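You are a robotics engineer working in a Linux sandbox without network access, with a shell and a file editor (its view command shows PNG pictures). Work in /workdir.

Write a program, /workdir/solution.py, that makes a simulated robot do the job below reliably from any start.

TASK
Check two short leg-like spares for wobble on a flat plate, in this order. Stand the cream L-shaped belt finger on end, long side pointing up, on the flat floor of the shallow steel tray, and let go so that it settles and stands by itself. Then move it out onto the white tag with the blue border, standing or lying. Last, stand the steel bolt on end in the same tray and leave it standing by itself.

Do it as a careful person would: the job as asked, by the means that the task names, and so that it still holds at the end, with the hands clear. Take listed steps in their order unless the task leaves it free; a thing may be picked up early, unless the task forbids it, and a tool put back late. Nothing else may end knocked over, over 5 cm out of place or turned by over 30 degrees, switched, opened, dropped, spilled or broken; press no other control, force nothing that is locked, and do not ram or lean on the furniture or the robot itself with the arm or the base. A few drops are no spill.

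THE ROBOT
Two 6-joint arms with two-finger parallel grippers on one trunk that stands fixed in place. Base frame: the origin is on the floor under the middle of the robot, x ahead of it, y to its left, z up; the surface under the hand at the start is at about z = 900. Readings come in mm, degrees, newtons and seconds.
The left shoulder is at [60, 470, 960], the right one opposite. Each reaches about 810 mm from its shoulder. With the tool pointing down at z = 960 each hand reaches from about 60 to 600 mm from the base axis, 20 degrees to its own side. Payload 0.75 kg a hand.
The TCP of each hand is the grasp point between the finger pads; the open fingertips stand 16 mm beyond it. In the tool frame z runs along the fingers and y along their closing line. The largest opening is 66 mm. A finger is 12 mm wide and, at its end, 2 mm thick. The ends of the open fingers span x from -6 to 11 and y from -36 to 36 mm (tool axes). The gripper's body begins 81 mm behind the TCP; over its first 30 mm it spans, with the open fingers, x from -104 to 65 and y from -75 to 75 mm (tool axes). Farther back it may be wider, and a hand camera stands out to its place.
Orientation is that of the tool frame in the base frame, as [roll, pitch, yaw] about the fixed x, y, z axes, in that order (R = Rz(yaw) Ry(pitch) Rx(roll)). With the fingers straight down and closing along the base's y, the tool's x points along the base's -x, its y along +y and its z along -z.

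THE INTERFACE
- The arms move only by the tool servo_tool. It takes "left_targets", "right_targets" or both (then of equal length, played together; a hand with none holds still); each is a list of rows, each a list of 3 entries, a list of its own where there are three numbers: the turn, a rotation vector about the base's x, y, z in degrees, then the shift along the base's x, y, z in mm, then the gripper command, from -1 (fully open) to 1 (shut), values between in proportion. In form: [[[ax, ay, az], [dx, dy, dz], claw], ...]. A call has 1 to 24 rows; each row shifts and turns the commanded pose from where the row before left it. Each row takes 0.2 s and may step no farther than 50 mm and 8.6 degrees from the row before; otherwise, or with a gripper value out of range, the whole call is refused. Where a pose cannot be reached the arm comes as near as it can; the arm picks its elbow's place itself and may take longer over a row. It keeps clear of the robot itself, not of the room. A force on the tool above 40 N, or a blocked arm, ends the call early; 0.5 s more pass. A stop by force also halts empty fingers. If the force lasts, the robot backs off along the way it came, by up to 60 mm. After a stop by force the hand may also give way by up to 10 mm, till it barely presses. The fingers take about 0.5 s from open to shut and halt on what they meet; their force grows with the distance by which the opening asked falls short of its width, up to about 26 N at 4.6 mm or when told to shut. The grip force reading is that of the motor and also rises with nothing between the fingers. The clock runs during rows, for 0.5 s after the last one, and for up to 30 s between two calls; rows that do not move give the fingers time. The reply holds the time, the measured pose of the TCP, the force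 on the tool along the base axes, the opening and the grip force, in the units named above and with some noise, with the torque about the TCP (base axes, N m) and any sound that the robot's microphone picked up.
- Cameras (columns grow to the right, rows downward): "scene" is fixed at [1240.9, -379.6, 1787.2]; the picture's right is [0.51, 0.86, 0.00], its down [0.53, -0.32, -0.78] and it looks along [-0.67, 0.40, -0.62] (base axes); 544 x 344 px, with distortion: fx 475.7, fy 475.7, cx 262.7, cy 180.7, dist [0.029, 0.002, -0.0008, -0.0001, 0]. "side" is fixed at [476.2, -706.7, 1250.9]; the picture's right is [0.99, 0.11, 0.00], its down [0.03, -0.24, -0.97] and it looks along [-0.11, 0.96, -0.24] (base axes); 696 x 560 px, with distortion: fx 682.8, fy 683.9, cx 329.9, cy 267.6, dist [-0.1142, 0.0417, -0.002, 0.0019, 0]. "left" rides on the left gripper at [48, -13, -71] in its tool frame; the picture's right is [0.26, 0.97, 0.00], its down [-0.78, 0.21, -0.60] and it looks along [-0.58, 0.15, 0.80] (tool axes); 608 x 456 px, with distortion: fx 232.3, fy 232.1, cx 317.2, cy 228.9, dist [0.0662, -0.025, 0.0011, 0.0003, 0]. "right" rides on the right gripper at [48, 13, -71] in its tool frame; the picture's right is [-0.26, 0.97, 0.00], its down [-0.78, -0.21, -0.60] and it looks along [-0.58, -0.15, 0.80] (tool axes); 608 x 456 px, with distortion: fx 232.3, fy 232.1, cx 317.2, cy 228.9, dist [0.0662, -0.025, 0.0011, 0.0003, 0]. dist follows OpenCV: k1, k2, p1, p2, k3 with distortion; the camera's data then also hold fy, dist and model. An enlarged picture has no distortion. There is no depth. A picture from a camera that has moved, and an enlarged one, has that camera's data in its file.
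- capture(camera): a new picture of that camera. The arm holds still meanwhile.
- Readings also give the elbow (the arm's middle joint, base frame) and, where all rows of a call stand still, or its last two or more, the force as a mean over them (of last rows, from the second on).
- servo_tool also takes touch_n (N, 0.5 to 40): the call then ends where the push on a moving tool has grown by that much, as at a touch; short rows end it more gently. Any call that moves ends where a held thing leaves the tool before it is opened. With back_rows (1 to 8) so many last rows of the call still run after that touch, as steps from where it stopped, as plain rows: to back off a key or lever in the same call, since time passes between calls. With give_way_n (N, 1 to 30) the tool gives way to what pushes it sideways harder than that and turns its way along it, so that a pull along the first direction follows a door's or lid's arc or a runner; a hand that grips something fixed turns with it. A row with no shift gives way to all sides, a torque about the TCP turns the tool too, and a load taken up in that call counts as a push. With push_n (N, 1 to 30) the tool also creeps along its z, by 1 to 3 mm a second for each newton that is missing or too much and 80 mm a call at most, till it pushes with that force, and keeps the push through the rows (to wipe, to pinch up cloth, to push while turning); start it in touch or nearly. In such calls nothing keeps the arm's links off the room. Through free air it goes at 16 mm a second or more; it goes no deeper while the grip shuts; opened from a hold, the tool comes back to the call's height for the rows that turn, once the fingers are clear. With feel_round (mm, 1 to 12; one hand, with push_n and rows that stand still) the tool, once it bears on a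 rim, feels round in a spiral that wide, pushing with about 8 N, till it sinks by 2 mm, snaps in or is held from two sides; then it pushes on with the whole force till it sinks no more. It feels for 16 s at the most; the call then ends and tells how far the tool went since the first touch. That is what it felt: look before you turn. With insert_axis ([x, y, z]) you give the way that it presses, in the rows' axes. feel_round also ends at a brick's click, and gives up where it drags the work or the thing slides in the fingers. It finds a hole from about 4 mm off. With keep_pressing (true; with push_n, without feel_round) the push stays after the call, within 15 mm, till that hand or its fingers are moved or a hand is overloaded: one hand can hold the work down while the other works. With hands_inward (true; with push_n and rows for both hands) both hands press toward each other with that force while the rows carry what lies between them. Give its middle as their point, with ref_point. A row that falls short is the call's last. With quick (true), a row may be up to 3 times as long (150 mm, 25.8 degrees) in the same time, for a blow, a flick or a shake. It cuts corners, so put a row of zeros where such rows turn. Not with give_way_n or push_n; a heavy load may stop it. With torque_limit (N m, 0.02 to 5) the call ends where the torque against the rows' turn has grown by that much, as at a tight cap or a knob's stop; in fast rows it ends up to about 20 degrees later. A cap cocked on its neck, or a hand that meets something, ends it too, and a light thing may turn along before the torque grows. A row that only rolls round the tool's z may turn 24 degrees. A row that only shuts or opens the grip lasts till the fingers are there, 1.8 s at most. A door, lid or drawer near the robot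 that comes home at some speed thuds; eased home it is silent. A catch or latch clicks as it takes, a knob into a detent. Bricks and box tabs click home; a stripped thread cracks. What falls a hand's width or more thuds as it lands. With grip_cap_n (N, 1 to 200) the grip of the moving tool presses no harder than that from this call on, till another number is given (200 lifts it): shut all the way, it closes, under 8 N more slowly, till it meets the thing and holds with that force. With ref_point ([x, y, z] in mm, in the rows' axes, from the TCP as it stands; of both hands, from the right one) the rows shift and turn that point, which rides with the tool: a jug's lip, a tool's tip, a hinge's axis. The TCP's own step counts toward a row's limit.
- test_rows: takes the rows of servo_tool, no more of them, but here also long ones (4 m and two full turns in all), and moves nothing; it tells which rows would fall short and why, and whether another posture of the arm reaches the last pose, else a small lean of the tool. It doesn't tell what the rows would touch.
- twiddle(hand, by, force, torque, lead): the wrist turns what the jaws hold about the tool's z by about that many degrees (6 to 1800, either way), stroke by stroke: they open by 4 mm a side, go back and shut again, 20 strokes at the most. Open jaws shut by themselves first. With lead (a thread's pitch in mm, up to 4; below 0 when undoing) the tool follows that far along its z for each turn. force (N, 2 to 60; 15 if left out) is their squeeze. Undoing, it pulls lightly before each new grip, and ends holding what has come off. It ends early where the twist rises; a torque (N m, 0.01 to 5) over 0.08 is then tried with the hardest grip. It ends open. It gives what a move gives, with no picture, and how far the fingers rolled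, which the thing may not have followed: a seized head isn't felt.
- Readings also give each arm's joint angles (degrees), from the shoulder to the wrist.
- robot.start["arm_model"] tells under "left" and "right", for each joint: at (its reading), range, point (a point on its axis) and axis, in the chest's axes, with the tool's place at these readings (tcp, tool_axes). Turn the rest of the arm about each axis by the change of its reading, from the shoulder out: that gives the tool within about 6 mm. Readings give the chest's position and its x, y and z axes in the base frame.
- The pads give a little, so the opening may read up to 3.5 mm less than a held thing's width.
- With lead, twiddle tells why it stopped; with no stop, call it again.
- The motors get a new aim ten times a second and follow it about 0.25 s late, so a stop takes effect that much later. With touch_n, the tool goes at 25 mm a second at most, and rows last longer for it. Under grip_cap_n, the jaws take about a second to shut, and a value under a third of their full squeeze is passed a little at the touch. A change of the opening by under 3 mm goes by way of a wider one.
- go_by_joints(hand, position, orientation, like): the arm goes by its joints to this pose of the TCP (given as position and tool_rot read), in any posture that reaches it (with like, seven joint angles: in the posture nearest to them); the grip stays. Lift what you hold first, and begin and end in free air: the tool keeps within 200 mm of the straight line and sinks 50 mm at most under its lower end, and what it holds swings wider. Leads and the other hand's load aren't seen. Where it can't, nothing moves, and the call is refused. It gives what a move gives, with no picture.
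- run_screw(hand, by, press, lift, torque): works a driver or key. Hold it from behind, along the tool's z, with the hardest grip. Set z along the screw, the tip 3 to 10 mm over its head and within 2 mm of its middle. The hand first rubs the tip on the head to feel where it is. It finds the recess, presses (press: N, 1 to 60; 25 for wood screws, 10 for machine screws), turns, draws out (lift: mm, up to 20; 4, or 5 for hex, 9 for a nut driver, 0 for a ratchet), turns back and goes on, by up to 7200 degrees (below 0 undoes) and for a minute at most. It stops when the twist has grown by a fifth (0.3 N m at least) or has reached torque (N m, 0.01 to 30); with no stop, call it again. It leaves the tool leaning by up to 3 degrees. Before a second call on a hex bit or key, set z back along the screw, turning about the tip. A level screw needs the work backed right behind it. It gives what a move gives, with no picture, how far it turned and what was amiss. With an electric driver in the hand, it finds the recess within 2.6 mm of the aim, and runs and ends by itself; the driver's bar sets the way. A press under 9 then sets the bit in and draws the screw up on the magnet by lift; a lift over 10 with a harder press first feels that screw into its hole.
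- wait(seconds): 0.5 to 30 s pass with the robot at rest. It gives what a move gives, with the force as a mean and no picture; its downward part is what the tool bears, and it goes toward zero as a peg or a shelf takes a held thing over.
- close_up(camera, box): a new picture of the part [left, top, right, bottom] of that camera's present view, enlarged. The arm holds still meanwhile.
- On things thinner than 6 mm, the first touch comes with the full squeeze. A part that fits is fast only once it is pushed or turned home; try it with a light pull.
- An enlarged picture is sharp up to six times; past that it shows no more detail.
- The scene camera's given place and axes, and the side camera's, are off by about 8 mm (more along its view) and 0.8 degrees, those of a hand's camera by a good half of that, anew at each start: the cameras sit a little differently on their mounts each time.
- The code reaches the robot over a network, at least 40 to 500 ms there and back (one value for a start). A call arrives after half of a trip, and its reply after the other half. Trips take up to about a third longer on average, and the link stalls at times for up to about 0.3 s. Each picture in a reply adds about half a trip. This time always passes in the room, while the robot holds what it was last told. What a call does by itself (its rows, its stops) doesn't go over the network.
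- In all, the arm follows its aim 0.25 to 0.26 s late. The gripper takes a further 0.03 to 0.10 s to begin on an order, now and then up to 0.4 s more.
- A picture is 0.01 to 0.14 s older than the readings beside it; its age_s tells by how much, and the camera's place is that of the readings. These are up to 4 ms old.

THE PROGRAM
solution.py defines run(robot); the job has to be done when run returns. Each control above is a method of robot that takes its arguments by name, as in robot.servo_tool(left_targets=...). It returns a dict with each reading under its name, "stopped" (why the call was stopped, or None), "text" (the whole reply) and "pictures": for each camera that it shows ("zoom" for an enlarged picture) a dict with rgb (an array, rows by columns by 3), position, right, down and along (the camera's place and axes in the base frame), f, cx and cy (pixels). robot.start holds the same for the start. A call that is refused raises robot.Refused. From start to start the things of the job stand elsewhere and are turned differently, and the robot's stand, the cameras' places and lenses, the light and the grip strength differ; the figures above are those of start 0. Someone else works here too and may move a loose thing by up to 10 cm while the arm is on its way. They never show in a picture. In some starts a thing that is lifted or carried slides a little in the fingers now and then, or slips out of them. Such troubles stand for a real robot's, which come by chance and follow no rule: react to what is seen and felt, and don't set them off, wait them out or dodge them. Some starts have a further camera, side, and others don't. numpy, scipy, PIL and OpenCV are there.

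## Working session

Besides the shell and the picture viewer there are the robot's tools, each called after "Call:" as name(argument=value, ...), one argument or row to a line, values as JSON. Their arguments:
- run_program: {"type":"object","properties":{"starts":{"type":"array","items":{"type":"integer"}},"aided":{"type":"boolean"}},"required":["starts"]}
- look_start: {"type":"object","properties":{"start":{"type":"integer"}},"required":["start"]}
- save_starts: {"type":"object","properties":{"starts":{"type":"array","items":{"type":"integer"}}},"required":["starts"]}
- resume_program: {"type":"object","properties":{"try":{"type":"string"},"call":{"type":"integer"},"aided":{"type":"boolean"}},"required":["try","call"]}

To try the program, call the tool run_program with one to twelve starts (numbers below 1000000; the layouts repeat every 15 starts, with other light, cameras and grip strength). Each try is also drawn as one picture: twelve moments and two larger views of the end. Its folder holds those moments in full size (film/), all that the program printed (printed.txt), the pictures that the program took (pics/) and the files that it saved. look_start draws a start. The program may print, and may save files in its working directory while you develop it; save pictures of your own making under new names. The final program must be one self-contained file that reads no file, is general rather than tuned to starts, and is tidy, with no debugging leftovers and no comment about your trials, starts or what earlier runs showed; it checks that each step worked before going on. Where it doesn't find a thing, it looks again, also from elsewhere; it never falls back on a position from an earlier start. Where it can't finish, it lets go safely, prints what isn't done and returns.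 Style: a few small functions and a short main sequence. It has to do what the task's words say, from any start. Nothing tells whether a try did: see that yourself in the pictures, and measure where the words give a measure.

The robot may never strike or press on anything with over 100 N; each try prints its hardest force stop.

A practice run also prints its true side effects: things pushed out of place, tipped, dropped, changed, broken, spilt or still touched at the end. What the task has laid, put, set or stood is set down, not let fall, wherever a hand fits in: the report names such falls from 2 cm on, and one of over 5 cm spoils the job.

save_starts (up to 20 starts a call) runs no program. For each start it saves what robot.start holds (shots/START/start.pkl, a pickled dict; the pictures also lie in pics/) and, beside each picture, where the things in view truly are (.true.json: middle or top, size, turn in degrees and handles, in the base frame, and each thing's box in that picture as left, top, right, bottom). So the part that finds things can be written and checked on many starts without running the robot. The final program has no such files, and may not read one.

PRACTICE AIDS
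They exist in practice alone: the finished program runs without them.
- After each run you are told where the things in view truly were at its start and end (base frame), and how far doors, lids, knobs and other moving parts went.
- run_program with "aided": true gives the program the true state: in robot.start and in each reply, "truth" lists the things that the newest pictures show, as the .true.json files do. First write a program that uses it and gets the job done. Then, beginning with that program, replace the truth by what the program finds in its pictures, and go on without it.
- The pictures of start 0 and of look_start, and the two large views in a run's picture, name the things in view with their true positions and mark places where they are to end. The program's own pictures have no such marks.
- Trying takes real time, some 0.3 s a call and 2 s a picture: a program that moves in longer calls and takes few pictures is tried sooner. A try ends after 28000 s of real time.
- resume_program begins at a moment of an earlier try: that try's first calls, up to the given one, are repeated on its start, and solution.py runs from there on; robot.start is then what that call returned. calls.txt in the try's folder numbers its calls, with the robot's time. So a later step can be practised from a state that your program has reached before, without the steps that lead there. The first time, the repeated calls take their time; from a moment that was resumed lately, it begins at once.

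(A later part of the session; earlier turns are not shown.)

```bash
cd /workdir; cat src/c_view.py src/d_arm.py
```

```text
# ---------------------------------------------------------------- pictures

def blur(image, sigma):
    return cv2.GaussianBlur(image, (0, 0), max(sigma, 0.3))


def camera_pose(picture):
    axes = Rotation.from_matrix(np.array([picture[k] for k in ("right", "down", "along")]).T)
    return pose(axes.as_matrix(), picture["position"])


def pixels(picture, camera, points):
    local = apply(inverse(camera), points)
    return local[..., :2] / np.maximum(local[..., 2:], 1.0) * picture["f"] + [picture["cx"], picture["cy"]]


def clearness(slopes, normals):
    """How steeply light and tint change across an edge with these normals, and how clear an edge that makes."""
    nx, ny = normals[..., 0], normals[..., 1]
    across = np.hypot(slopes[0] * nx + slopes[1] * ny, slopes[2] * nx + slopes[3] * ny)
    lengthwise = np.hypot(slopes[0] * ny - slopes[1] * nx, slopes[2] * ny - slopes[3] * nx)
    clear = np.maximum(across - lengthwise, 0) ** 2
    return across, clear / (clear + 0.014 ** 2)


class View:
    """An enlarged picture, the pose of its camera and the shapes known to stand in the way."""

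    def __init__(self, picture, camera, neutral=0.0, screens=()):
        self.picture, self.camera, self.screens = picture, camera, list(screens)
        self.eye = camera[:3, 3]
        rgb = picture["rgb"].astype(np.float32) + 12
        self.size = np.array(rgb.shape[1::-1])
        self.light = blur(rgb.mean(2), 0.8)
        self.tint = blur(np.log(rgb) @ np.float32([-0.3, 1, -0.7]), 1.3) - np.float32(neutral)
        self.slopes = [cv2.Sobel(image, cv2.CV_32F, *order) * gain / 8
                       for image, gain in ((self.light, 1 / cv2.dilate(self.light, np.ones((7, 7)))), (self.tint, 4))
                       for order in ((1, 0), (0, 1))]

    def project(self, points):
        return pixels(self.picture, self.camera, points)

    def scale(self, point):
        """Pixels to the millimetre at that point."""
        return self.picture["f"] / max(apply(inverse(self.camera), point)[2], 1.0)

    def shows(self, points):
        spots = self.project(points)
        seen = np.all((spots > 3) & (spots < self.size - 4), axis=-1)
        for shape, place in self.screens:
            local = inverse(place)
            seen &= ~shape.blocks(apply(local, self.eye), apply(local, points))
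        return seen

    def sample(self, image, spots):
        return map_coordinates(image, [spots[..., 1], spots[..., 0]], order=1, mode="nearest")

    def ignore(self, shape, place):
        """Rub out the edges of something that has been found already."""
        points, along, _ = shape.edges(apply(inverse(place), self.eye))
        strokes = self.project(apply(place, np.stack([points - 3 * along, points + 3 * along], 1)))
        for slope in self.slopes:
            cv2.polylines(slope, np.int32(strokes.round()), False, 0, int(3 + 1.5 * self.scale(place[:3, 3])))

    def likeness(self, thing, scale):
        """How much each pixel looks like the thing."""
        if thing.tint is None:
            return np.clip(2 - 3 * self.light / np.percentile(self.light, 90), 0, 1)
        share = (self.tint - np.median(np.append(self.tint[np.abs(self.tint) < 0.014], np.float32(0)))) / thing.tint
        alike = np.clip(np.minimum(share / 0.7, (2.6 - share) / 0.6), 0, 1)
        if thing is BOLT:       # its thread glitters, unlike the tray
            alike *= blur(np.minimum(np.hypot(*self.slopes[:2]) / 0.06, 1), 0.7 * scale)
        return blur(alike, 0.6 * scale)

    def normals(self, points, along):
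        return unit(self.project(points + 0.5 * along) - self.project(points))[:, ::-1] * [1, -1]

    def edge_maps(self, slack):
        """For each of eight normals, how clear an edge runs within slack pixels."""
        slopes, size = [blur(s, 1) * 1.3 for s in self.slopes], 2 * int(slack + 0.5) + 1
        disc = cv2.getStructuringElement(cv2.MORPH_ELLIPSE, (size, size))
        return [blur(cv2.dilate(clearness(slopes, np.float32([np.cos(a), np.sin(a)]))[1], disc), slack)
                for a in np.arange(8) * np.pi / 8]

    def edge_offsets(self, shape, place, reach):
        """For the visible edge samples: points, image normals, offset to the best edge and its strength."""
        points, along, _ = shape.edges(apply(inverse(place), self.eye))
        points, along = apply(place, points), along @ place[:3, :3].T
        seen = self.shows(points)
        points, normals = points[seen], self.normals(points[seen], along[seen])
        steps = np.arange(-reach - 0.5, reach + 1, 0.5)
        lines = self.project(points)[:, None] + steps[:, None] * normals[:, None]
        grid = np.array([lines + k * normals[:, None, ::-1] * [1, -1] for k in (-2, 0, 2)])
        across, clear = clearness([self.sample(s, grid).mean(0) for s in self.slopes], normals[:, None])
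        before, peak, after = across[:, :-2], across[:, 1:-1], across[:, 2:]
        strength = clear[:, 1:-1] * ((peak >= before) & (peak > after))
        offsets = steps[1:-1] + 0.25 * (before - after) / np.minimum(before + after - 2 * peak, -1e-9)
        best = np.arange(len(points)), (strength * np.exp(-(steps[1:-1] / reach) ** 2)).argmax(1)
        return points, normals, np.clip(offsets[best], -reach, reach), strength[best]

    def refine(self, shape, place, guess, spread, axes):
        """Fit the edges; spread is how far the pose may be from the guess, along and about the axes."""
        prior = 1 / np.square(spread)
        first = np.clip(2.5 * self.scale(apply(place, shape.middle)), 3, 16)
        for reach in np.round(np.geomspace(first, 2.5, 8) * 2) / 2:
            points, normals, offsets, strength = self.edge_offsets(shape, place, reach)
            centre, spots, step = apply(place, shape.middle), self.project(points), np.zeros(6)
            change = np.ravel([centre - apply(guess, shape.middle), turn_between(guess, place)] @ axes)
            moves = [*axes.T] + [np.radians(np.cross(a, points - centre)) for a in axes.T]
            rates = np.stack([((self.project(points + 0.01 * m) - spots) * normals).sum(1) * 100 for m in moves], 1)
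            for _ in range(4):
                weight = strength / (1 + ((offsets - rates @ step) / (0.4 * reach)) ** 2) / (0.6 * reach) ** 2
                step = np.linalg.solve(rates.T * weight @ rates + np.diag(prior),
                                       rates.T @ (weight * offsets) - prior * change)
            place = shifted(turned(place, spin(axes @ step[3:]), centre), axes @ step[:3])
        return place

    def support(self, shape, place):
        """How well the picture confirms the weaker half of the shape's edges; little if few are in sight."""
        tolerance = max(1.2, 0.55 * self.scale(apply(place, shape.middle)))
        points, _, offsets, strength = self.edge_offsets(shape, place, np.ceil(2 * tolerance))
        if len(points) < 12:
            return 0.0
        order = heading(*(self.project(points) - self.project(points).mean(0)).T).argsort()
        sectors = np.array_split((strength * np.exp(-0.5 * (offsets / tolerance) ** 2))[order], 6)
        in_sight = len(points) / len(shape.edges(apply(inverse(place), self.eye))[0])
        return np.mean(sorted(map(np.mean, sectors))[:3]) * min(in_sight / 0.35, 1)

    def sweep(self, maps, shape, place, shifts):
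        """A quick score for each shift of the pose, from maps of likeness and of edges stacked in one image."""
        def mean(points, layers=0):
            local = apply(inverse(self.camera) @ place, points).astype(np.float32)
            gain = np.float32(self.picture["f"]) / np.maximum(offsets[:, 2:] + local[:, 2], 1)
            u, v = ((offsets[:, k, None] + local[:, k]) * gain + np.float32(self.picture[c])
                    for k, c in enumerate(("cx", "cy")))
            v = np.clip(v, -1, int(self.size[1])) + np.float32(layers * (self.size[1] + 1))
            return cv2.remap(maps, u, v, cv2.INTER_NEAREST, borderValue=0).mean(1)

        offsets = (shifts @ self.camera[:3, :3]).astype(np.float32)
        edges, along, inside, outside = shape.probes(apply(inverse(place), self.eye))
        ways = np.round(heading(*self.normals(apply(place, edges), along @ place[:3, :3].T).T) / 22.5) % 8
        return mean(edges, 1 + ways) * np.clip(0.4 + mean(inside) - mean(outside), 0, 1)

    def fits(self, thing, places, shifts, spread, axes=np.eye(3)):
        """Try each pose at each shift and refine the likeliest; gives scores and poses, the best first."""
        def fit(place, guess):
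            place = self.refine(shape, place, guess, spread, axes)
            probes = [apply(place, points) for points in shape.probes(apply(inverse(place), self.eye))[2:]]
            alike = [self.sample(likeness, self.project(points[self.shows(points)])) for points in probes]
            inside, outside = (values.sum() / max(len(values), 1) for values in alike)
            return self.support(shape, place) * np.clip(0.4 + inside - outside, 0, 1), place, guess

        shape, scale = thing.shape, self.scale(apply(places[0], thing.shape.middle))
        likeness = self.likeness(thing, scale)
        maps = np.vstack([np.pad(layer, ((0, 1), (0, 0))) for layer in (likeness, *self.edge_maps(scale))])
        rough, tried, fits = [], [], []
        for place in places:
            scores = self.sweep(maps, shape, place, shifts)
            rough.append((scores.max(), shifted(place, shifts[scores.argmax()])))
        for _, place in sorted(rough, key=lambda r: -r[0]):
            corners = apply(place, shape.corners)
            if len(tried) < 10 and all(length(corners - other).max() > 5 for other in tried):
                tried.append(corners)
                fits.append(fit(place, place))
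        _, place, guess = max(fits, key=lambda f: f[0])
        fits += [fit(shifted(place, nudge), guess) for nudge in 3 * np.vstack([place[:3, :3].T, -place[:3, :3].T])]
        return [f[:2] for f in sorted(fits, key=lambda f: -f[0])]

    def search(self, thing, centre, reach):
        """Look for the thing lying or standing in any way within reach of the centre."""
        line = np.arange(-reach, reach + 0.1, max(2.5, reach / 40))
        places = [thing.shape.resting(spin(Z, yaw) @ rest, centre)
                  for rest in thing.rests + thing.leans * (reach < 50) for yaw in range(0, 360, 9)]
        return self.fits(thing, places, block(line, line, [0]), [20, 20, 8, 2, 2, 10])


def bench_tint(picture):
    """The tint in which a camera shows the bare bench, from one of its whole pictures."""
    view = View(picture, camera_pose(picture))
    points = block(range(340, 700, 10), range(-450, 451, 10), [BENCH])
    spots = view.project(points[view.shows(points)])
    light = view.sample(view.light, spots)
    return np.median(view.sample(view.tint, spots)[light > 0.6 * np.percentile(light, 85)])


def look(robot, name, camera, points, screens=()):
    """A close-up by that camera of the box round the points, or None if they are out of its view."""
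    whole = robot.start["pictures"][name]
    size = np.array(whole["rgb"].shape[1::-1])
    spots = np.clip(pixels(whole, camera, points), 0, size)
    if np.ptp(spots, axis=0).min() < 12:
        return None
    half = np.maximum(np.ptp(spots, axis=0), size / 6) / 2
    middle = np.clip((spots.min(0) + spots.max(0)) / 2, half, size - half)
    reply = robot.close_up(camera=name, box=[int(v) for v in (*(middle - half), *(middle + half))])
    return View(reply["pictures"]["zoom"], camera, bench_tint(whole), screens)


def around(shape, place, margin):
    return (apply(place, shape.corners)[:, None] + block((-margin, margin), (-margin, margin), (-8, 8))).reshape(-1, 3)


# ---------------------------------------------------------------- arms

UPPER_ARM, FOREARM, HAND, CRANK = 305.94, 300.0, 200.0, 11.31
LIMITS = np.array([[-175, -104, 2, -175, -105, -175], [175, 70, 178, 175, 126, 175]])
PLAY = np.array([0.14, 1.3, 0.4, 0.35, 0.45, 0.25])        # how far a joint's aim must lead it to move it
SAG = 0.003                                                 # how far the shoulder gives for each mm of reach
SHOULDER = np.eye(6)[1]
OPEN, SHUT, EMPTY = 66, 0, 1.5


def leaning(yaw, tilt):
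    """The tool pointing down, then leant by tilt so that it points toward yaw with its camera underneath."""
    return spin(Z, yaw) @ spin(Y, 180 - tilt)


class Arm:
    """One arm: its kinematics, its moves, and what its hand camera sees."""

    def __init__(self, robot, name, side):
        self.robot, self.name, self.side = robot, name, side
        self.shoulder = np.array([60, 470 * side, 960])
        self.parking = pose(leaning(20 * side, 0), [200, 560 * side, 1150])
        self.slack, self.opening, self.part, self.held, self.mount = np.zeros(6), OPEN, None, None, None
        self.read(robot.start)

    def read(self, reply):
        turn = Rotation.from_euler("xyz", reply[f"{self.name}_tool_rot"], degrees=True)
        self.pose = pose(turn.as_matrix(), reply[f"{self.name}_position"])
        self.bend = np.copysign(1, reply[f"{self.name}_joint angles"][5])
        self.joints = self.solve(self.pose, self.bend)
        self.gap = reply[f"{self.name}_finger_gap"]

    def forward(self, q):
        waist = spin(Z, q[0])
        forearm = waist @ spin(Y, q[1] + q[2] - 90)
        tool = forearm @ spin(X, q[3]) @ spin(Y, q[4]) @ spin(X, q[5]) @ spin(Y, 90)
        elbow = self.shoulder + waist @ spin(Y, q[1] + CRANK) @ Z * UPPER_ARM
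        return pose(tool, elbow + forearm @ X * FOREARM + tool @ Z * HAND)

    def wrist(self, hand):
        return apply(hand, -HAND * Z) - self.shoulder

    def solve(self, hand, bend=1):
        wrist = self.wrist(hand)
        span, yaw, rise = length(wrist), heading(*wrist[:2]), 90 - angle(wrist, Z)
        shoulder = 90 - rise - CRANK - arccos((UPPER_ARM ** 2 + span ** 2 - FOREARM ** 2) / (2 * UPPER_ARM * span))
        dip = arccos((FOREARM ** 2 + span ** 2 - UPPER_ARM ** 2) / (2 * FOREARM * span)) - rise
        m = (spin(Z, yaw) @ spin(Y, dip)).T @ hand[:3, :3] @ spin(Y, -90)
        return np.array([yaw, shoulder, dip + 90 - shoulder, heading(-bend * m[2, 0], bend * m[1, 0]),
                         bend * arccos(m[0, 0]), heading(bend * m[0, 2], bend * m[0, 1])])

    def strain(self, hand):
        """How awkward the pose is. With the elbow near straight, its friction reads as a force and stops the arm."""
        q = self.solve(hand)
        if q[2] < 36 or hand[2, 2] > -0.25 or np.any(q < LIMITS[0] + 12) or np.any(q > LIMITS[1] - 12):
            return np.inf
        return (max(72 - q[2], 0) / 7) ** 2 + (max(30 - q[4], 0) / 8) ** 2 + (q[3] ** 2 + q[5] ** 2) / 200 ** 2

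    def send(self, steps, **options):
        rows = [[list(map(float, turn)), list(map(float, shift)), 1 - self.opening / 33] for turn, shift in steps]
        for first in range(0, len(rows), 24):
            reply = self.robot.servo_tool(**{f"{self.name}_targets": rows[first:first + 24]}, **options)
            self.read(reply)
            if reply["stopped"]:
                raise Setback(f"the {self.name} arm was stopped: {reply['stopped']}")

    def follow(self, path, pace):
        """Run along a joint path, easing in and out and making up for the joints' play and sag."""
        aims = []
        for before, after in zip([self.joints, self.joints, *path], [self.joints, *path]):
            self.slack = np.clip(self.slack + 6 * (after - before), -PLAY, PLAY)
            reach = length((self.forward(after)[:3, 3] - self.shoulder)[:2])
            aims.append(after + self.slack - SAG * reach * SHOULDER)
        along = np.cumsum([0] + [max(length(turn) / 7, length(shift) / 40, 1e-6) for turn, shift in self.steps(aims)])
        marks = along[-1] * (1 - np.cos(np.linspace(0, np.pi, int(1.6 * along[-1] / pace) + 3))) / 2
        self.send(self.steps(np.transpose([np.interp(marks, along, joint) for joint in np.transpose(aims)])))

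    def steps(self, path):
        poses = [self.forward(q) for q in path]
        return [(turn_between(a, b), b[:3, 3] - a[:3, 3]) for a, b in zip(poses, poses[1:])]

    def glide(self, target, passes=1, pace=0.35):
        """Go straight to the target; further passes correct what the soft joints leave over."""
        for _ in range(passes):
            start = self.pose
            turn, shift = turn_between(start, target), target[:3, 3] - start[:3, 3]
            if length(turn) < 1.2 and length(shift * [1, 1, 0.6]) < 3:
                return
            path = np.array([self.solve(pose(spin(turn, s) @ start[:3, :3], start[:3, 3] + s * shift), self.bend)
                             for s in np.linspace(0, 1, 12)])
            self.follow(np.clip(np.unwrap(path, period=360, axis=0)[1:], *LIMITS), pace)

    def grip(self, opening):
        self.opening = opening
        self.send(np.zeros((1, 2, 3)))

    def touch_down(self, lowest):
        """Creep down until the hand, or what it holds, bears lightly on something."""
        while self.pose[2, 3] > lowest:
            height, before = self.pose[2, 3], self.joints
            self.send(np.zeros((7, 2, 3)), push_n=3, insert_axis=[0, 0, -1])
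            self.slack = np.clip(self.slack + 6 * (self.joints - before), -PLAY, PLAY)
            if height - self.pose[2, 3] < 1 and self.slack[1] > 0:
                return
            self.slack[1] = PLAY[1]
        raise Setback("nothing was felt underneath")

    def calibrate(self):
        """Find how the camera truly sits on the hand from where the open jaws appear."""
        nominal = pose(spin(Z, 90 - 14.83 * self.side) @ spin(X, -36.64), [47.2, -12.9 * self.side, -72.6])
        view = look(self.robot, self.name, nominal, block((-16, 22), (-52, 52), (0, 20)))
        line = np.arange(-16, 17, 2.0)
        places = [pose(position=depth * nominal[:3, 2]) for depth in range(-24, 25, 3)]
        score, place = view.fits(Thing("jaws", jaws(round(self.gap)), None), places,
                                 block(line, line, [0]) @ nominal[:3, :3].T, [6, 6, 6, 0.2, 0.2, 0.2])[0]
        if score < 0.5:
            raise Setback(f"the {self.name} hand's camera does not show its jaws clearly")
        self.mount = inverse(place) @ nominal

    def view(self, points, past_part=True):
        if self.mount is None:
            self.calibrate()
        screens = [(jaws(round(self.gap)), self.pose)]
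        if self.part and past_part:
            screens.append((self.part.shape, self.pose @ self.held))
        return look(self.robot, self.name, self.pose @ self.mount, points, screens)

    def spot(self, thing, guess, reach):
        """The thing's pose as seen from the hand, which takes out the errors in the hand's own readings."""
        view = self.view(around(thing.shape, guess, reach + 8))
        line = np.linspace(-reach, reach, 31)
        places = [turned(guess, spin(Z, yaw), apply(guess, thing.shape.middle)) for yaw in range(-15, 16, 5)]
        fits = view and view.fits(thing, places, block(line, line, (-8, 0, 8)), [20, 20, 15, 4, 4, 8])
        if not fits or fits[0][0] < 0.36:
            raise Setback(f"the {thing.name} is not where it was seen")
        return fits[0][1]

    def check_hold(self):
        """Make sure that the part is still between the jaws, and see how it sits there now."""
        guess, axes, best = self.pose @ self.held, self.pose[:3, :3], (0, None)
        for reach, swing in ((6, 6), (24, 60)):
            if self.gap > EMPTY and best[0] < 0.5:
                view = self.view(around(self.part.shape, guess, reach + swing / 2), past_part=False)
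                line, pivot = np.arange(-reach, reach + 1, 2.0), apply(self.pose, PINCH)
                places = [turned(guess, spin(axes[:, 1], a), pivot) for a in range(-swing, swing + 1, 6)]
                fits = view.fits(self.part, places, block(line, [0], line) @ axes.T, [8, 1.5, 8, 2, 8, 2], axes)
                best = max(best, fits[0], key=lambda f: f[0])
        if best[0] < 0.28:
            raise Setback(f"the {self.part.name} is not seen in the hand")
        self.held = inverse(self.pose) @ best[1]
```

```bash
cd /workdir; cat src/e_bench.py src/f_plan.py
```

```text
# ---------------------------------------------------------------- the bench

TILES = block((420, 630), (-300, -100, 100, 300), [BENCH])
NEAR, WIDE = 30, 125        # how far round a place a close and a wide search reach


class Bench:
    """Where the things are, as the room's cameras show them, and what stands in the arms' way."""

    def __init__(self, robot):
        self.robot = robot
        self.arms = [Arm(robot, "left", 1), Arm(robot, "right", -1)]
        self.places = {}
        self.clutter, self.front = np.empty((0, 3)), None
        self.offset, self.errors = np.zeros(3), [np.zeros(3)]

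    def centre(self, thing):
        return apply(self.places[thing.name], thing.shape.middle)

    def room_view(self, name, points):
        camera = camera_pose(self.robot.start["pictures"][name])
        return look(self.robot, name, shifted(camera, self.offset * (name == "scene")), points)

    def align(self, thing, seen):
        """The scene camera sits a little off: move all that it showed by what the hands mostly find."""
        self.errors.append(self.offset + (apply(seen, thing.shape.middle) - self.centre(thing)) * [1, 1, 0])
        change = np.median(self.errors, axis=0) - self.offset
        self.offset, self.clutter, self.front = self.offset + change, self.clutter + change, self.front + change[0]
        self.places = {name: shifted(place, change) for name, place in self.places.items()}

    def viewers(self, near):
        """Ways to look at some points: by each camera in the room, then from a hand held high above."""
        for name in ("scene", "side"):
            if name in self.robot.start["pictures"]:
                yield partial(self.room_view, name)
        for arm in sorted(self.arms, key=lambda arm: length(arm.shoulder - near)):
            if not any(other.part for other in self.arms):
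                way = (near - arm.shoulder) * [1, 1, 0]
                above = arm.shoulder + unit(way) * min(length(way) - 110, 430) + 150 * Z
                self.travel(arm, pose(leaning(heading(*way[:2]), 0), above))
                yield arm.view
                self.travel(arm, arm.parking)

    def last_seen(self, thing):
        return next((self.centre(t) for t in (thing, TRAY) if t.name in self.places), TILES.mean(0))

    def search(self, viewer, thing, centre, reach, looks=4):
        """Note the thing's pose if it is within reach of the centre; only a close look centred on it counts."""
        shape, side = thing.shape, reach + thing.shape.radius
        view = viewer(centre * [1, 1, 0] + block((-side, side), (-side, side), (BENCH, BENCH + shape.corners.max())))
        if view is None:
            return False
        for site in (TRAY, TAG):
            if site.name in self.places and not thing.spots:
                view.ignore(site.shape, self.places[site.name])
        fits = view.search(thing, centre, reach)
        score, place = fits[0]
        ray = apply(place, shape.middle) - view.eye
        place = shifted(place, -ray * shape.height(place) / ray[2])
        middle = apply(place, shape.middle)
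        if reach == NEAR and length((middle - centre)[:2]) < 20:
            expected = thing.name in self.places and length(middle - self.centre(thing)) < 20 \
                and angle(place[:3, 2], self.places[thing.name][:3, 2]) < 15
            if score < (0.36 if expected else 0.46):
                return False
            self.places[thing.name] = place
            return True
        others = [apply(p, shape.middle) for s, p in fits if s > 0.25 and reach == WIDE]
        hints = [middle] + [other for other in others if length(other - middle) > NEAR][:1]
        return score > 0.25 and looks > 1 and any(self.search(viewer, thing, h, NEAR, looks - 1) for h in hints)

    def find(self, viewer, thing):
        """Look where the thing last was, then all over the bench."""
        near = self.last_seen(thing)
        areas = [(near, NEAR), (near, WIDE)] if thing.name in self.places else []
        areas += [(tile, WIDE) for tile in sorted(TILES, key=lambda tile: length(tile - near))]
        return any(self.search(viewer, thing, *area) for area in areas)

    def survey(self, things):
        """Find the things with the hands out of the way, all by one camera if that can be."""
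        self.park()
        missing = {thing.name for thing in things}
        for viewer in self.viewers(self.last_seen(things[-1])):
            missing -= {thing.name for thing in things if self.find(viewer, thing)}
            if not missing:
                return self.park()
        raise Setback(f"the {' and the '.join(missing)} cannot be seen")

    def map_clutter(self):
        """Count as taken each column over a spot where no bare bench shows, up to where some shows past it."""
        self.survey([TRAY, TAG, FINGER, BOLT])
        xs, ys = np.arange(200, 820, 14), np.arange(-560, 561, 14)
        floor = block(xs, ys, [BENCH])
        view = self.room_view("scene", floor)
        tray = self.centre(TRAY)
        level = np.percentile(view.sample(view.light, view.project(floor[length(floor - tray) < 200])), 70)
        bare = (view.light > 0.67 * level) & (np.abs(view.tint) < 0.04)
        bare = (bare | (view.light > 0.97 * level)).astype(np.uint8)
        for thing in (TRAY, TAG, FINGER, BOLT):
            outline = view.project(around(thing.shape, self.places[thing.name], 5)).astype(np.int32)
            cv2.fillConvexPoly(bare, cv2.convexHull(outline), 1)
        bare = cv2.morphologyEx(cv2.medianBlur(bare, 5), cv2.MORPH_OPEN, np.ones((9, 9), np.uint8))
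        free = [view.shows(floor + z * Z) & (view.sample(bare, view.project(floor + z * Z)) > 0)
                for z in range(0, 175, 14)]
        ahead = free[0].reshape(len(xs), -1)[:, np.abs(ys - tray[1]) < 200].mean(1) > 0.85
        self.front = xs[np.flatnonzero(~ahead & (xs < tray[0] - 60)).max(initial=0)]
        taken = ~np.logical_or.accumulate(free) & (floor[:, 0] > max(self.front + 40, tray[0] - 90))
        self.clutter = np.vstack([floor[cells] + (14 * k + 7) * Z for k, cells in enumerate(taken)])

    def obstacles(self, but=None):
        things = [t for t in (TRAY, FINGER, BOLT) if t.name in self.places and t is not but]
        return np.vstack([self.clutter] + [apply(self.places[t.name], t.shape.points[::2]) for t in things])

    def travel(self, arm, target):
        """Go by the joints, raising the shoulder only as far as it takes to pass over everything."""
        points = self.obstacles(but=arm.part)
        shapes = [(BODY, np.eye(4)), (jaws(round(arm.gap)), np.eye(4))]
        if arm.part:
            shapes.append((arm.part.shape, arm.held))

        def clear(q):
            hand = shifted(arm.forward(q), -16 * Z)
            return all(min(shape.height(hand @ at), shape.distance(hand @ at, points)) > 16 for shape, at in shapes)

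        path = np.linspace(arm.joints, arm.solve(target), 30)
        lifts = maximum_filter1d([next((a for a in range(40) if clear(q - a * SHOULDER)), 40) for q in path], 3)
        lifts = (lifts - np.abs(np.arange(30) - np.arange(30)[:, None])).max(1)
        arm.follow([*(path - lifts[:, None] * SHOULDER), path[-1]], pace=0.6 if arm.part else 1)

    def park(self):
        for arm in self.arms:
            if not arm.part and length(arm.pose[:3, 3] - arm.parking[:3, 3]) > 60:
                self.travel(arm, arm.parking)

    def shows_done(self, part, site):
        """Whether the part stands in the tray, or rests well within the tag."""
        local = inverse(self.places[site.name]) @ self.places[part.name]
        corners = apply(local, part.shape.corners)
        upright = angle(local[:3, 2], Z) < 10
        footprint = corners[corners[:, 2] < corners[:, 2].min() + 8] if upright else corners
        inside = np.all(np.abs(footprint[:, :2]) < site.shape.corners.max(0)[:2])
        return inside and (upright or site is TAG)


# ---------------------------------------------------------------- planning

DETOUR = 8      # the cost of laying a part down to take it again another way


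def backed(hand, by):
    """The hand drawn back from a pose: upward if it leans over its camera's far side, else along the fingers."""
    return shifted(hand, by * (Z if hand[2, 0] > 0.1 else -hand[:3, 2]))


def lookout(hand):
    """Where the hand waits, and looks, before it sets something down at that pose."""
    return shifted(hand, 42 * Z - 60 * hand[:3, 2] * [1, 1, 0])


class Planner:
    """Chooses arm, grasp and goal by the least strain and the most room."""

    def __init__(self, bench, part, site):
        self.bench, self.part, self.site = bench, part, site
        self.points = bench.obstacles(but=part)
        self.finishes, self.onward = {}, {}
        self.goals = []
        for spot, yaw in product(site.spots if site else [], range(0, 360, 10)):
            place = part.shape.resting(spin(Z, yaw), apply(bench.places[site.name], spot))
            self.goals.append((length(spot[:2]) / 12, shifted(place, spot[2] * Z)))

    def cost(self, arm, hand, before, opening):
        strain = max(arm.strain(hand), arm.strain(before))
        if strain == np.inf or BODY.height(hand) < 20:
            return np.inf
        room = min(BODY.distance(hand, self.points), BODY.distance(before, self.points))
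        squeeze = max(6 - jaws(opening).distance(hand, self.points), 0)
        return strain + (max(28 - min(room, BODY.height(hand)), 0) / 8) ** 2 + (max(14 - room, 0) / 3) ** 2 + squeeze ** 2

    def grasps(self, place):
        """Pinches from above with the jaws closing level: the part's pose in the hand, and the opening."""
        for (yaw, width), tilt, roll in product(self.part.sides, (36, 48, 54, 60, 66, 90, 105, 120, 135), (0, 180)):
            hand = place @ pose(leaning(yaw, tilt) @ spin(Z, roll), self.part.hold) @ pose(position=-PINCH)
            if abs(hand[2, 1]) < 0.26 and hand[2, 2] < -0.3:
                sunk = max(BENCH - apply(hand, PADS)[:, 2].min(), 0)
                yield inverse(shifted(hand, hand[:3, 2] * sunk / hand[2, 2])) @ place, width + 22

    def set_down_cost(self, arm, held, goal):
        hand = goal @ inverse(held)
        return self.cost(arm, hand, lookout(hand), 40)

    def finish(self, arm, held):
        """The cheapest way to stand the part, so held, on the site: its cost and the part's pose there."""
        key = arm.name, tuple(np.round(held / [0.05, 0.05, 0.05, 4]).ravel())
        if key not in self.finishes:
            options = [(extra + self.set_down_cost(arm, held, goal), goal) for extra, goal in self.goals]
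            self.finishes[key] = min(options, key=lambda o: o[0], default=(np.inf, None))
        return self.finishes[key]

    def spare_places(self, near):
        """Ways to leave the part on the clear bench close to a point."""
        offsets, room = np.arange(-150, 151, 25), min(self.part.shape.radius + 12, 60)
        taken = np.vstack([self.points, apply(self.bench.places[TRAY.name], TRAY.spots)])[:, :2]
        spots = [s for s in near + block(offsets, offsets, [0])
                 if s[0] > self.bench.front + room + 20 and length(taken - s[:2]).min() > room + 5]
        spots.sort(key=lambda s: length(s - near))
        return [(length(spot - near) / 30, self.part.shape.resting(spin(Z, yaw) @ rest, spot))
                for spot in spots[:1] + spots[9:45:7] for rest in self.part.rests[:4] for yaw in range(0, 360, 15)]

    def detour(self, arm, held, spares, limit=np.inf):
        """The cheapest place to leave the part, so held, from which it can then be stood on the site."""
        best = limit, None
        for extra, place in spares:
            cost = DETOUR + extra + (self.set_down_cost(arm, held, place) if DETOUR + extra < best[0] else 0)
            if cost < best[0]:
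                key = place.tobytes()
                if key not in self.onward:
                    self.onward[key] = self.direct(place)[0] if self.site else 0
                best = min(best, (cost + self.onward[key], place), key=lambda o: o[0])
        return best

    def picks(self, place):
        """The ways to take the part, cheapest first; a thin side or jaws closing askew are second best."""
        options = []
        for (held, opening), arm in product(self.grasps(place), self.bench.arms):
            hand = place @ inverse(held)
            cost = self.cost(arm, hand, backed(hand, 75), opening) + 2 * (opening < 30) + 20 * abs(hand[2, 1])
            options.append((cost, arm, held, opening))
        return sorted(options, key=lambda o: o[0])

    def direct(self, place):
        best = np.inf, None, None, None
        for cost, arm, held, opening in self.picks(place):
            if cost < best[0]:
                best = min(best, (cost + self.finish(arm, held)[0], arm, held, opening), key=lambda o: o[0])
        return best

    def choose_pick(self):
        """Which arm is to take the part, how it is to sit in the hand, and how wide the jaws are to be."""
        place = self.bench.places[self.part.name]
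        best = self.direct(place)
        if best[0] > DETOUR:
            spares = self.spare_places(self.bench.centre(self.part))
            for cost, arm, held, opening in self.picks(place):
                further, goal = self.detour(arm, held, spares, best[0] - cost)
                if goal is not None:
                    best = cost + further, arm, held, opening
        if best[0] > 60:
            raise Setback(f"there is no safe way to take the {self.part.name}")
        return best[1:]

    def choose_goal(self, arm):
        """Where the held part is to go, and whether that is on the site."""
        cost, goal = self.finish(arm, arm.held)
        if cost > DETOUR:
            _, spare = self.detour(arm, arm.held, self.spare_places(self.bench.centre(self.part)), cost)
            if spare is not None:
                return spare, False
        if cost == np.inf:
            raise Setback(f"there is no safe way to set the {self.part.name} down")
        return goal, True
```

```bash
cd /workdir; cat src/g_steps.py dev/hooks.py build.sh dev/lg.py
```

```text
# ---------------------------------------------------------------- the steps

HEEL_FIRST = pose(spin(Y, -1.5))        # a part dropped back from its toe could rock over its heel
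STEPS = [(FINGER, TRAY), (FINGER, TAG), (BOLT, TRAY)]


def pick_up(bench, part, site):
    arm, held, opening = Planner(bench, part, site).choose_pick()
    place, grasp = bench.places[part.name], inverse(held)
    arm.opening = OPEN
    bench.travel(arm, backed(place @ grasp, 75))
    arm.glide(backed(place @ grasp, 75))
    first = arm.spot(part, place, 45)
    bench.align(part, first)
    guess = shifted(place, apply(first, part.hold) - apply(place, part.hold))
    arm.glide(backed(guess @ grasp, 35))
    hand = arm.spot(part, guess, 12) @ grasp
    if apply(place @ grasp, PADS)[:, 2].min() < BENCH + 3:
        arm.opening = opening
        arm.glide(shifted(hand, 10 * Z), passes=2)
        arm.touch_down(hand[2, 3] - 15)
    else:
        arm.glide(hand, passes=2)
    held = inverse(arm.pose) @ hand @ held
    arm.part, arm.held = part, shifted(held, -Y * apply(held, part.hold)[1])
    arm.grip(SHUT)
    arm.glide(shifted(arm.pose, 32 * Z), passes=2)
    arm.check_hold()
    return arm


def set_down(bench, arm, site):
    """Stand the held part on the site, or, if it is held wrongly for that, lay it down for a new grip."""
    goal, on_site = Planner(bench, arm.part, site).choose_goal(arm)
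    bench.travel(arm, lookout(goal @ inverse(arm.held)))
    arm.glide(lookout(goal @ inverse(arm.held)))
    arm.check_hold()
    bench.places[arm.part.name] = goal
    if on_site:
        try:
            seen = arm.spot(site, bench.places[site.name], 50)
        except Setback:
            arm.glide(shifted(arm.pose, 100 * Z))
            bench.survey([site])
            raise
        goal = seen @ inverse(bench.places[site.name]) @ goal @ HEEL_FIRST
        bench.align(site, seen)
    arm.glide(shifted(goal @ inverse(arm.held), 32 * Z))
    arm.check_hold()
    arm.glide(shifted(goal @ inverse(arm.held), 10 * Z), passes=3)
    arm.touch_down((goal @ inverse(arm.held))[2, 3] - 20)
    arm.check_hold()
    if on_site and angle((arm.pose @ arm.held)[:3, 2], goal[:3, 2]) > 5:
        raise Setback(f"the {arm.part.name} is not upright in the hand")
    let_go(arm)


def let_go(arm):
    gap, arm.part = arm.gap, None
    for more in (4, 24):
        arm.grip(min(gap + more, OPEN))
    arm.glide(backed(arm.pose, 75))
    arm.opening = OPEN


def recover(bench, arm, keep):
    """Lift the hand clear after a setback. What it holds is lowered and let go, unless it is seen and to be kept."""
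    arm.send(np.zeros((3, 2, 3)))
    if arm.part:
        part = arm.part
        if arm.gap > EMPTY and keep:
            with suppress(Setback):
                arm.glide(shifted(arm.pose, max(25 - part.shape.height(arm.pose @ arm.held), 0) * Z))
                return arm.check_hold()
        bench.places[part.name] = part.shape.resting(np.eye(3), apply(arm.pose, PINCH))
        if arm.gap > EMPTY:
            arm.touch_down(BENCH - 20)
        let_go(arm)
    elif arm.pose[2, 3] < BENCH + 80:
        arm.glide(backed(arm.pose, 50))


def achieve(bench, part, site):
    """Look, and move the part, until the cameras show it where it belongs with the hands away."""
    for tries_left in reversed(range(12)):
        try:
            arm = next((arm for arm in bench.arms if arm.part), None)
            if arm is None:
                if bench.front is None:
                    bench.map_clutter()
                bench.survey([site, part])
                if bench.shows_done(part, site):
                    return True
            if tries_left:
                set_down(bench, arm or pick_up(bench, part, site), site)
        except (Setback, bench.robot.Refused) as setback:
            print(f"Setback: {setback}.")
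            for arm in bench.arms:
                with suppress(Setback, bench.robot.Refused):
                    recover(bench, arm, keep=tries_left > 2)
    return False


def run(robot):
    bench = Bench(robot)
    for number, (part, site) in enumerate(STEPS + STEPS[1:]):       # the second round sees that it all still holds
        if not achieve(bench, part, site):
            with suppress(Setback, robot.Refused):
                bench.park()
            for part, site in STEPS[number:] or [(part, site)]:
                print(f"Not done: putting the {part.name} on the {site.name}.")
            return
    print("Done.")

# ======== development logging
import pickle as _pk, time as _tm
np.set_printoptions(precision=1,suppress=True,linewidth=200)
_LOG=[]; _ST={'t':0,'truth':None,'pic':None}
def _brief(T): return '%s z%s x%s'%(T[:3,3],np.array2string(T[:3,2],precision=2),np.array2string(T[:3,0],precision=2))
_TR=open('trace.txt','w'); _print=print
def _say(*a): _print('[%5.1f]'%_ST['t'],*a,flush=True,file=_TR)
def print(*a): _say(*a); _print('%.0f'%_ST['t'],*[str(x)[:90] for x in a])
def _wrap(owner,name,after):
    f=getattr(owner,name) if not isinstance(owner,dict) else owner[name]
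    def g(*a,**k):
        t=_tm.process_time(); r=f(*a,**k); after(r,_tm.process_time()-t,*a,**k); return r
    if isinstance(owner,dict): owner[name]=g
    else: setattr(owner,name,g)
def _fits(r,dt,v,thing,places,shifts,*a,**k):
    _LOG.append(dict(kind='fit',t=_ST['t'],pic=_ST['pic'],camera=v.camera,thing=thing.name,fits=r[:4],places=places if len(places)<30 else places[:1],reach=float(np.abs(shifts).max()),shifts=shifts if len(places)<30 else None,args=(a,k),
                     screens=[(getattr(s,'_tag',None),T) for s,T in v.screens]))
    _say('  fit #%d'%_ST['pic'],thing.name,'reach %d'%np.abs(shifts).max(),' '.join('%.2f'%f[0] for f in r[:3]),_brief(r[0][1]),'%.1fs'%dt)
_wrap(View,'fits',_fits)
_j=jaws
def jaws(g):
    s=_j(g); s._tag=g; return s
FINGER.shape._tag='belt finger'; BOLT.shape._tag='bolt'
def _err(a,T): return 'err %s %s'%(a.pose[:3,3]-T[:3,3],turn_between(T,a.pose))
_wrap(Arm,'glide',lambda r,dt,a,T,**k:_say(' glide',a.pose[:3,3],_err(a,T)))
_wrap(Arm,'grip',lambda r,dt,a,o:_say(' grip %.0f gap %.1f'%(o,a.gap),a.pose[:3,3]))
_wrap(Arm,'touch_down',lambda r,dt,a,low:_say(' touch',a.pose[:3,3],'above lowest %.1f'%(a.pose[2,3]-low)))
_wrap(Arm,'check_hold',lambda r,dt,a:_say(' held',apply(a.held,a.part.hold),'pitch %.1f'%heading(-a.held[2,2],-a.held[0,2]),'side %.1f'%np.degrees(a.held[1,2]),'gap',a.gap))
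_wrap(Arm,'spot',lambda r,dt,a,th,g,reach:_say(' spot',th.name,'moved',apply(r,th.shape.middle)-apply(g,th.shape.middle),turn_between(g,r)))
_wrap(Bench,'travel',lambda r,dt,b,a,T:_say(' travel',a.name,a.pose[:3,3],_err(a,T),'q',a.joints,'%.1fs'%dt))
_wrap(Bench,'find',lambda r,dt,b,v,th:_say('FOUND',th.name,b.centre(th),_brief(b.places[th.name])) if r else _say('MISSING',th.name))
_wrap(Bench,'map_clutter',lambda r,dt,b:(_LOG.append(dict(kind='map',clutter=b.clutter,front=b.front,places=dict(b.places),pic=_ST['pic'])),_say('MAP',len(b.clutter),b.front)))
_wrap(Planner,'__init__',lambda r,dt,p,b,part,site:_LOG.append(dict(kind='plan',t=_ST['t'],part=part.name,site=site and site.name,places=dict(b.places),offset=b.offset,front=b.front,held=[a.held if a.part else None for a in b.arms])))
_wrap(Planner,'choose_pick',lambda r,dt,p:_say('PICK',p.part.name,r[0].name,'pitch %.0f'%heading(-r[1][2,2],-r[1][0,2]),'hand',_brief(p.bench.places[p.part.name]@inverse(r[1])),'%.1fs'%dt))
_wrap(Planner,'choose_goal',lambda r,dt,p,a:_say('GOAL',r[1],_brief(r[0]),'cost %.1f'%p.set_down_cost(a,a.held,r[0]),'%.1fs'%dt))
class _Robot:
    def __init__(s,r): s.r=r; s.start=r.start; s.Refused=r.Refused; s.n=0
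    def __getattr__(s,n):
        def f(**k):
            r=getattr(s.r,n)(**k); s.n+=1; _ST['t']=r.get('time',_ST['t'])
            e=dict(kind=n,call=s.n,t=_ST['t'],args=k,reply={a:b for a,b in r.items() if a not in('pictures','text')})
            if r.get('pictures'):
                p=dict(next(iter(r['pictures'].values()))); p['rgb']=cv2.imencode('.png',p['rgb'])[1]; e['pic']=p; _ST['pic']=len(_LOG)
            if r.get('sound') or r.get('sounds'): _say('SOUND',r.get('sound'),r.get('sounds'))
            _LOG.append(e); return r
        return f
_run=run
def run(robot):
    _LOG.append(dict(kind='start',start={k:({c:{a:b for a,b in p.items() if a!='rgb'}|{'shape':p['rgb'].shape} for c,p in v.items()} if k=='pictures' else v) for k,v in robot.start.items()}))
    try: _run(_Robot(robot))
    finally: _pk.dump(_LOG,open('log.pkl','wb'))
#!/bin/bash
cd /workdir
cat src/[a-g]_*.py > solution.py
if [ "$1" != final ]; then cat dev/hooks.py >> solution.py; fi
python3 -c "import ast;ast.parse(open('solution.py').read())"; wc -l solution.py
import sys; sys.path.insert(0,'/workdir/dev')
from vis import *
def load(run):
    d=sorted(glob.glob(f'/workdir/runs/{run}*'))[0] if not run.startswith('/') else run
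    L=pickle.load(open(d+'/log.pkl','rb')); L[0]['neutral']={}
    for n,p in L[0]['start']['pictures'].items():
        L[0]['neutral'][n]=bench_tint(dict(p,rgb=cv2.imread(f'{d}/pics/000_{n}.png')[:,:,::-1]))
    return L
def pic(L,i):
    p=dict(L[i]['pic']); p['rgb']=cv2.imdecode(p['rgb'],cv2.IMREAD_UNCHANGED); p['neutral']=L[0]['neutral'][L[i]['args']['camera']]; return p
TH={'belt finger':FINGER,'bolt':BOLT,'tray':TRAY,'tag':TAG}
def fitview(L,i):
    f=[e for e in L if e['kind']=='fit' and e['pic']==i][0]
    scr=[((TH[t].shape if isinstance(t,str) else jaws(t)),T) for t,T in f['screens']]
    p=pic(L,i); return View(p,f['camera'],p['neutral'],scr),f
if __name__=='__main__':
    L=load(sys.argv[1]); ims=[];lab=[]
    for a in sys.argv[2:]:
        i=int(a.rstrip('r'))
        if a.endswith('r'): ims.append(pic(L,i)['rgb'][:,:,::-1].copy()); lab.append(a); continue
        v,f=fitview(L,i)
        sh=TH[f['thing']].shape if f['thing'] in TH else jaws(66)
        ims.append(draw(v,[(sh,f['fits'][0][1])],1.5)); lab.append('%d %s %.2f'%(i,f['thing'],f['fits'][0][0]))
    import os
    mont(ims,'/workdir/m.png',int(os.environ.get('C',3)),int(os.environ.get('W',544)),int(os.environ.get('H',360)),lab)
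```

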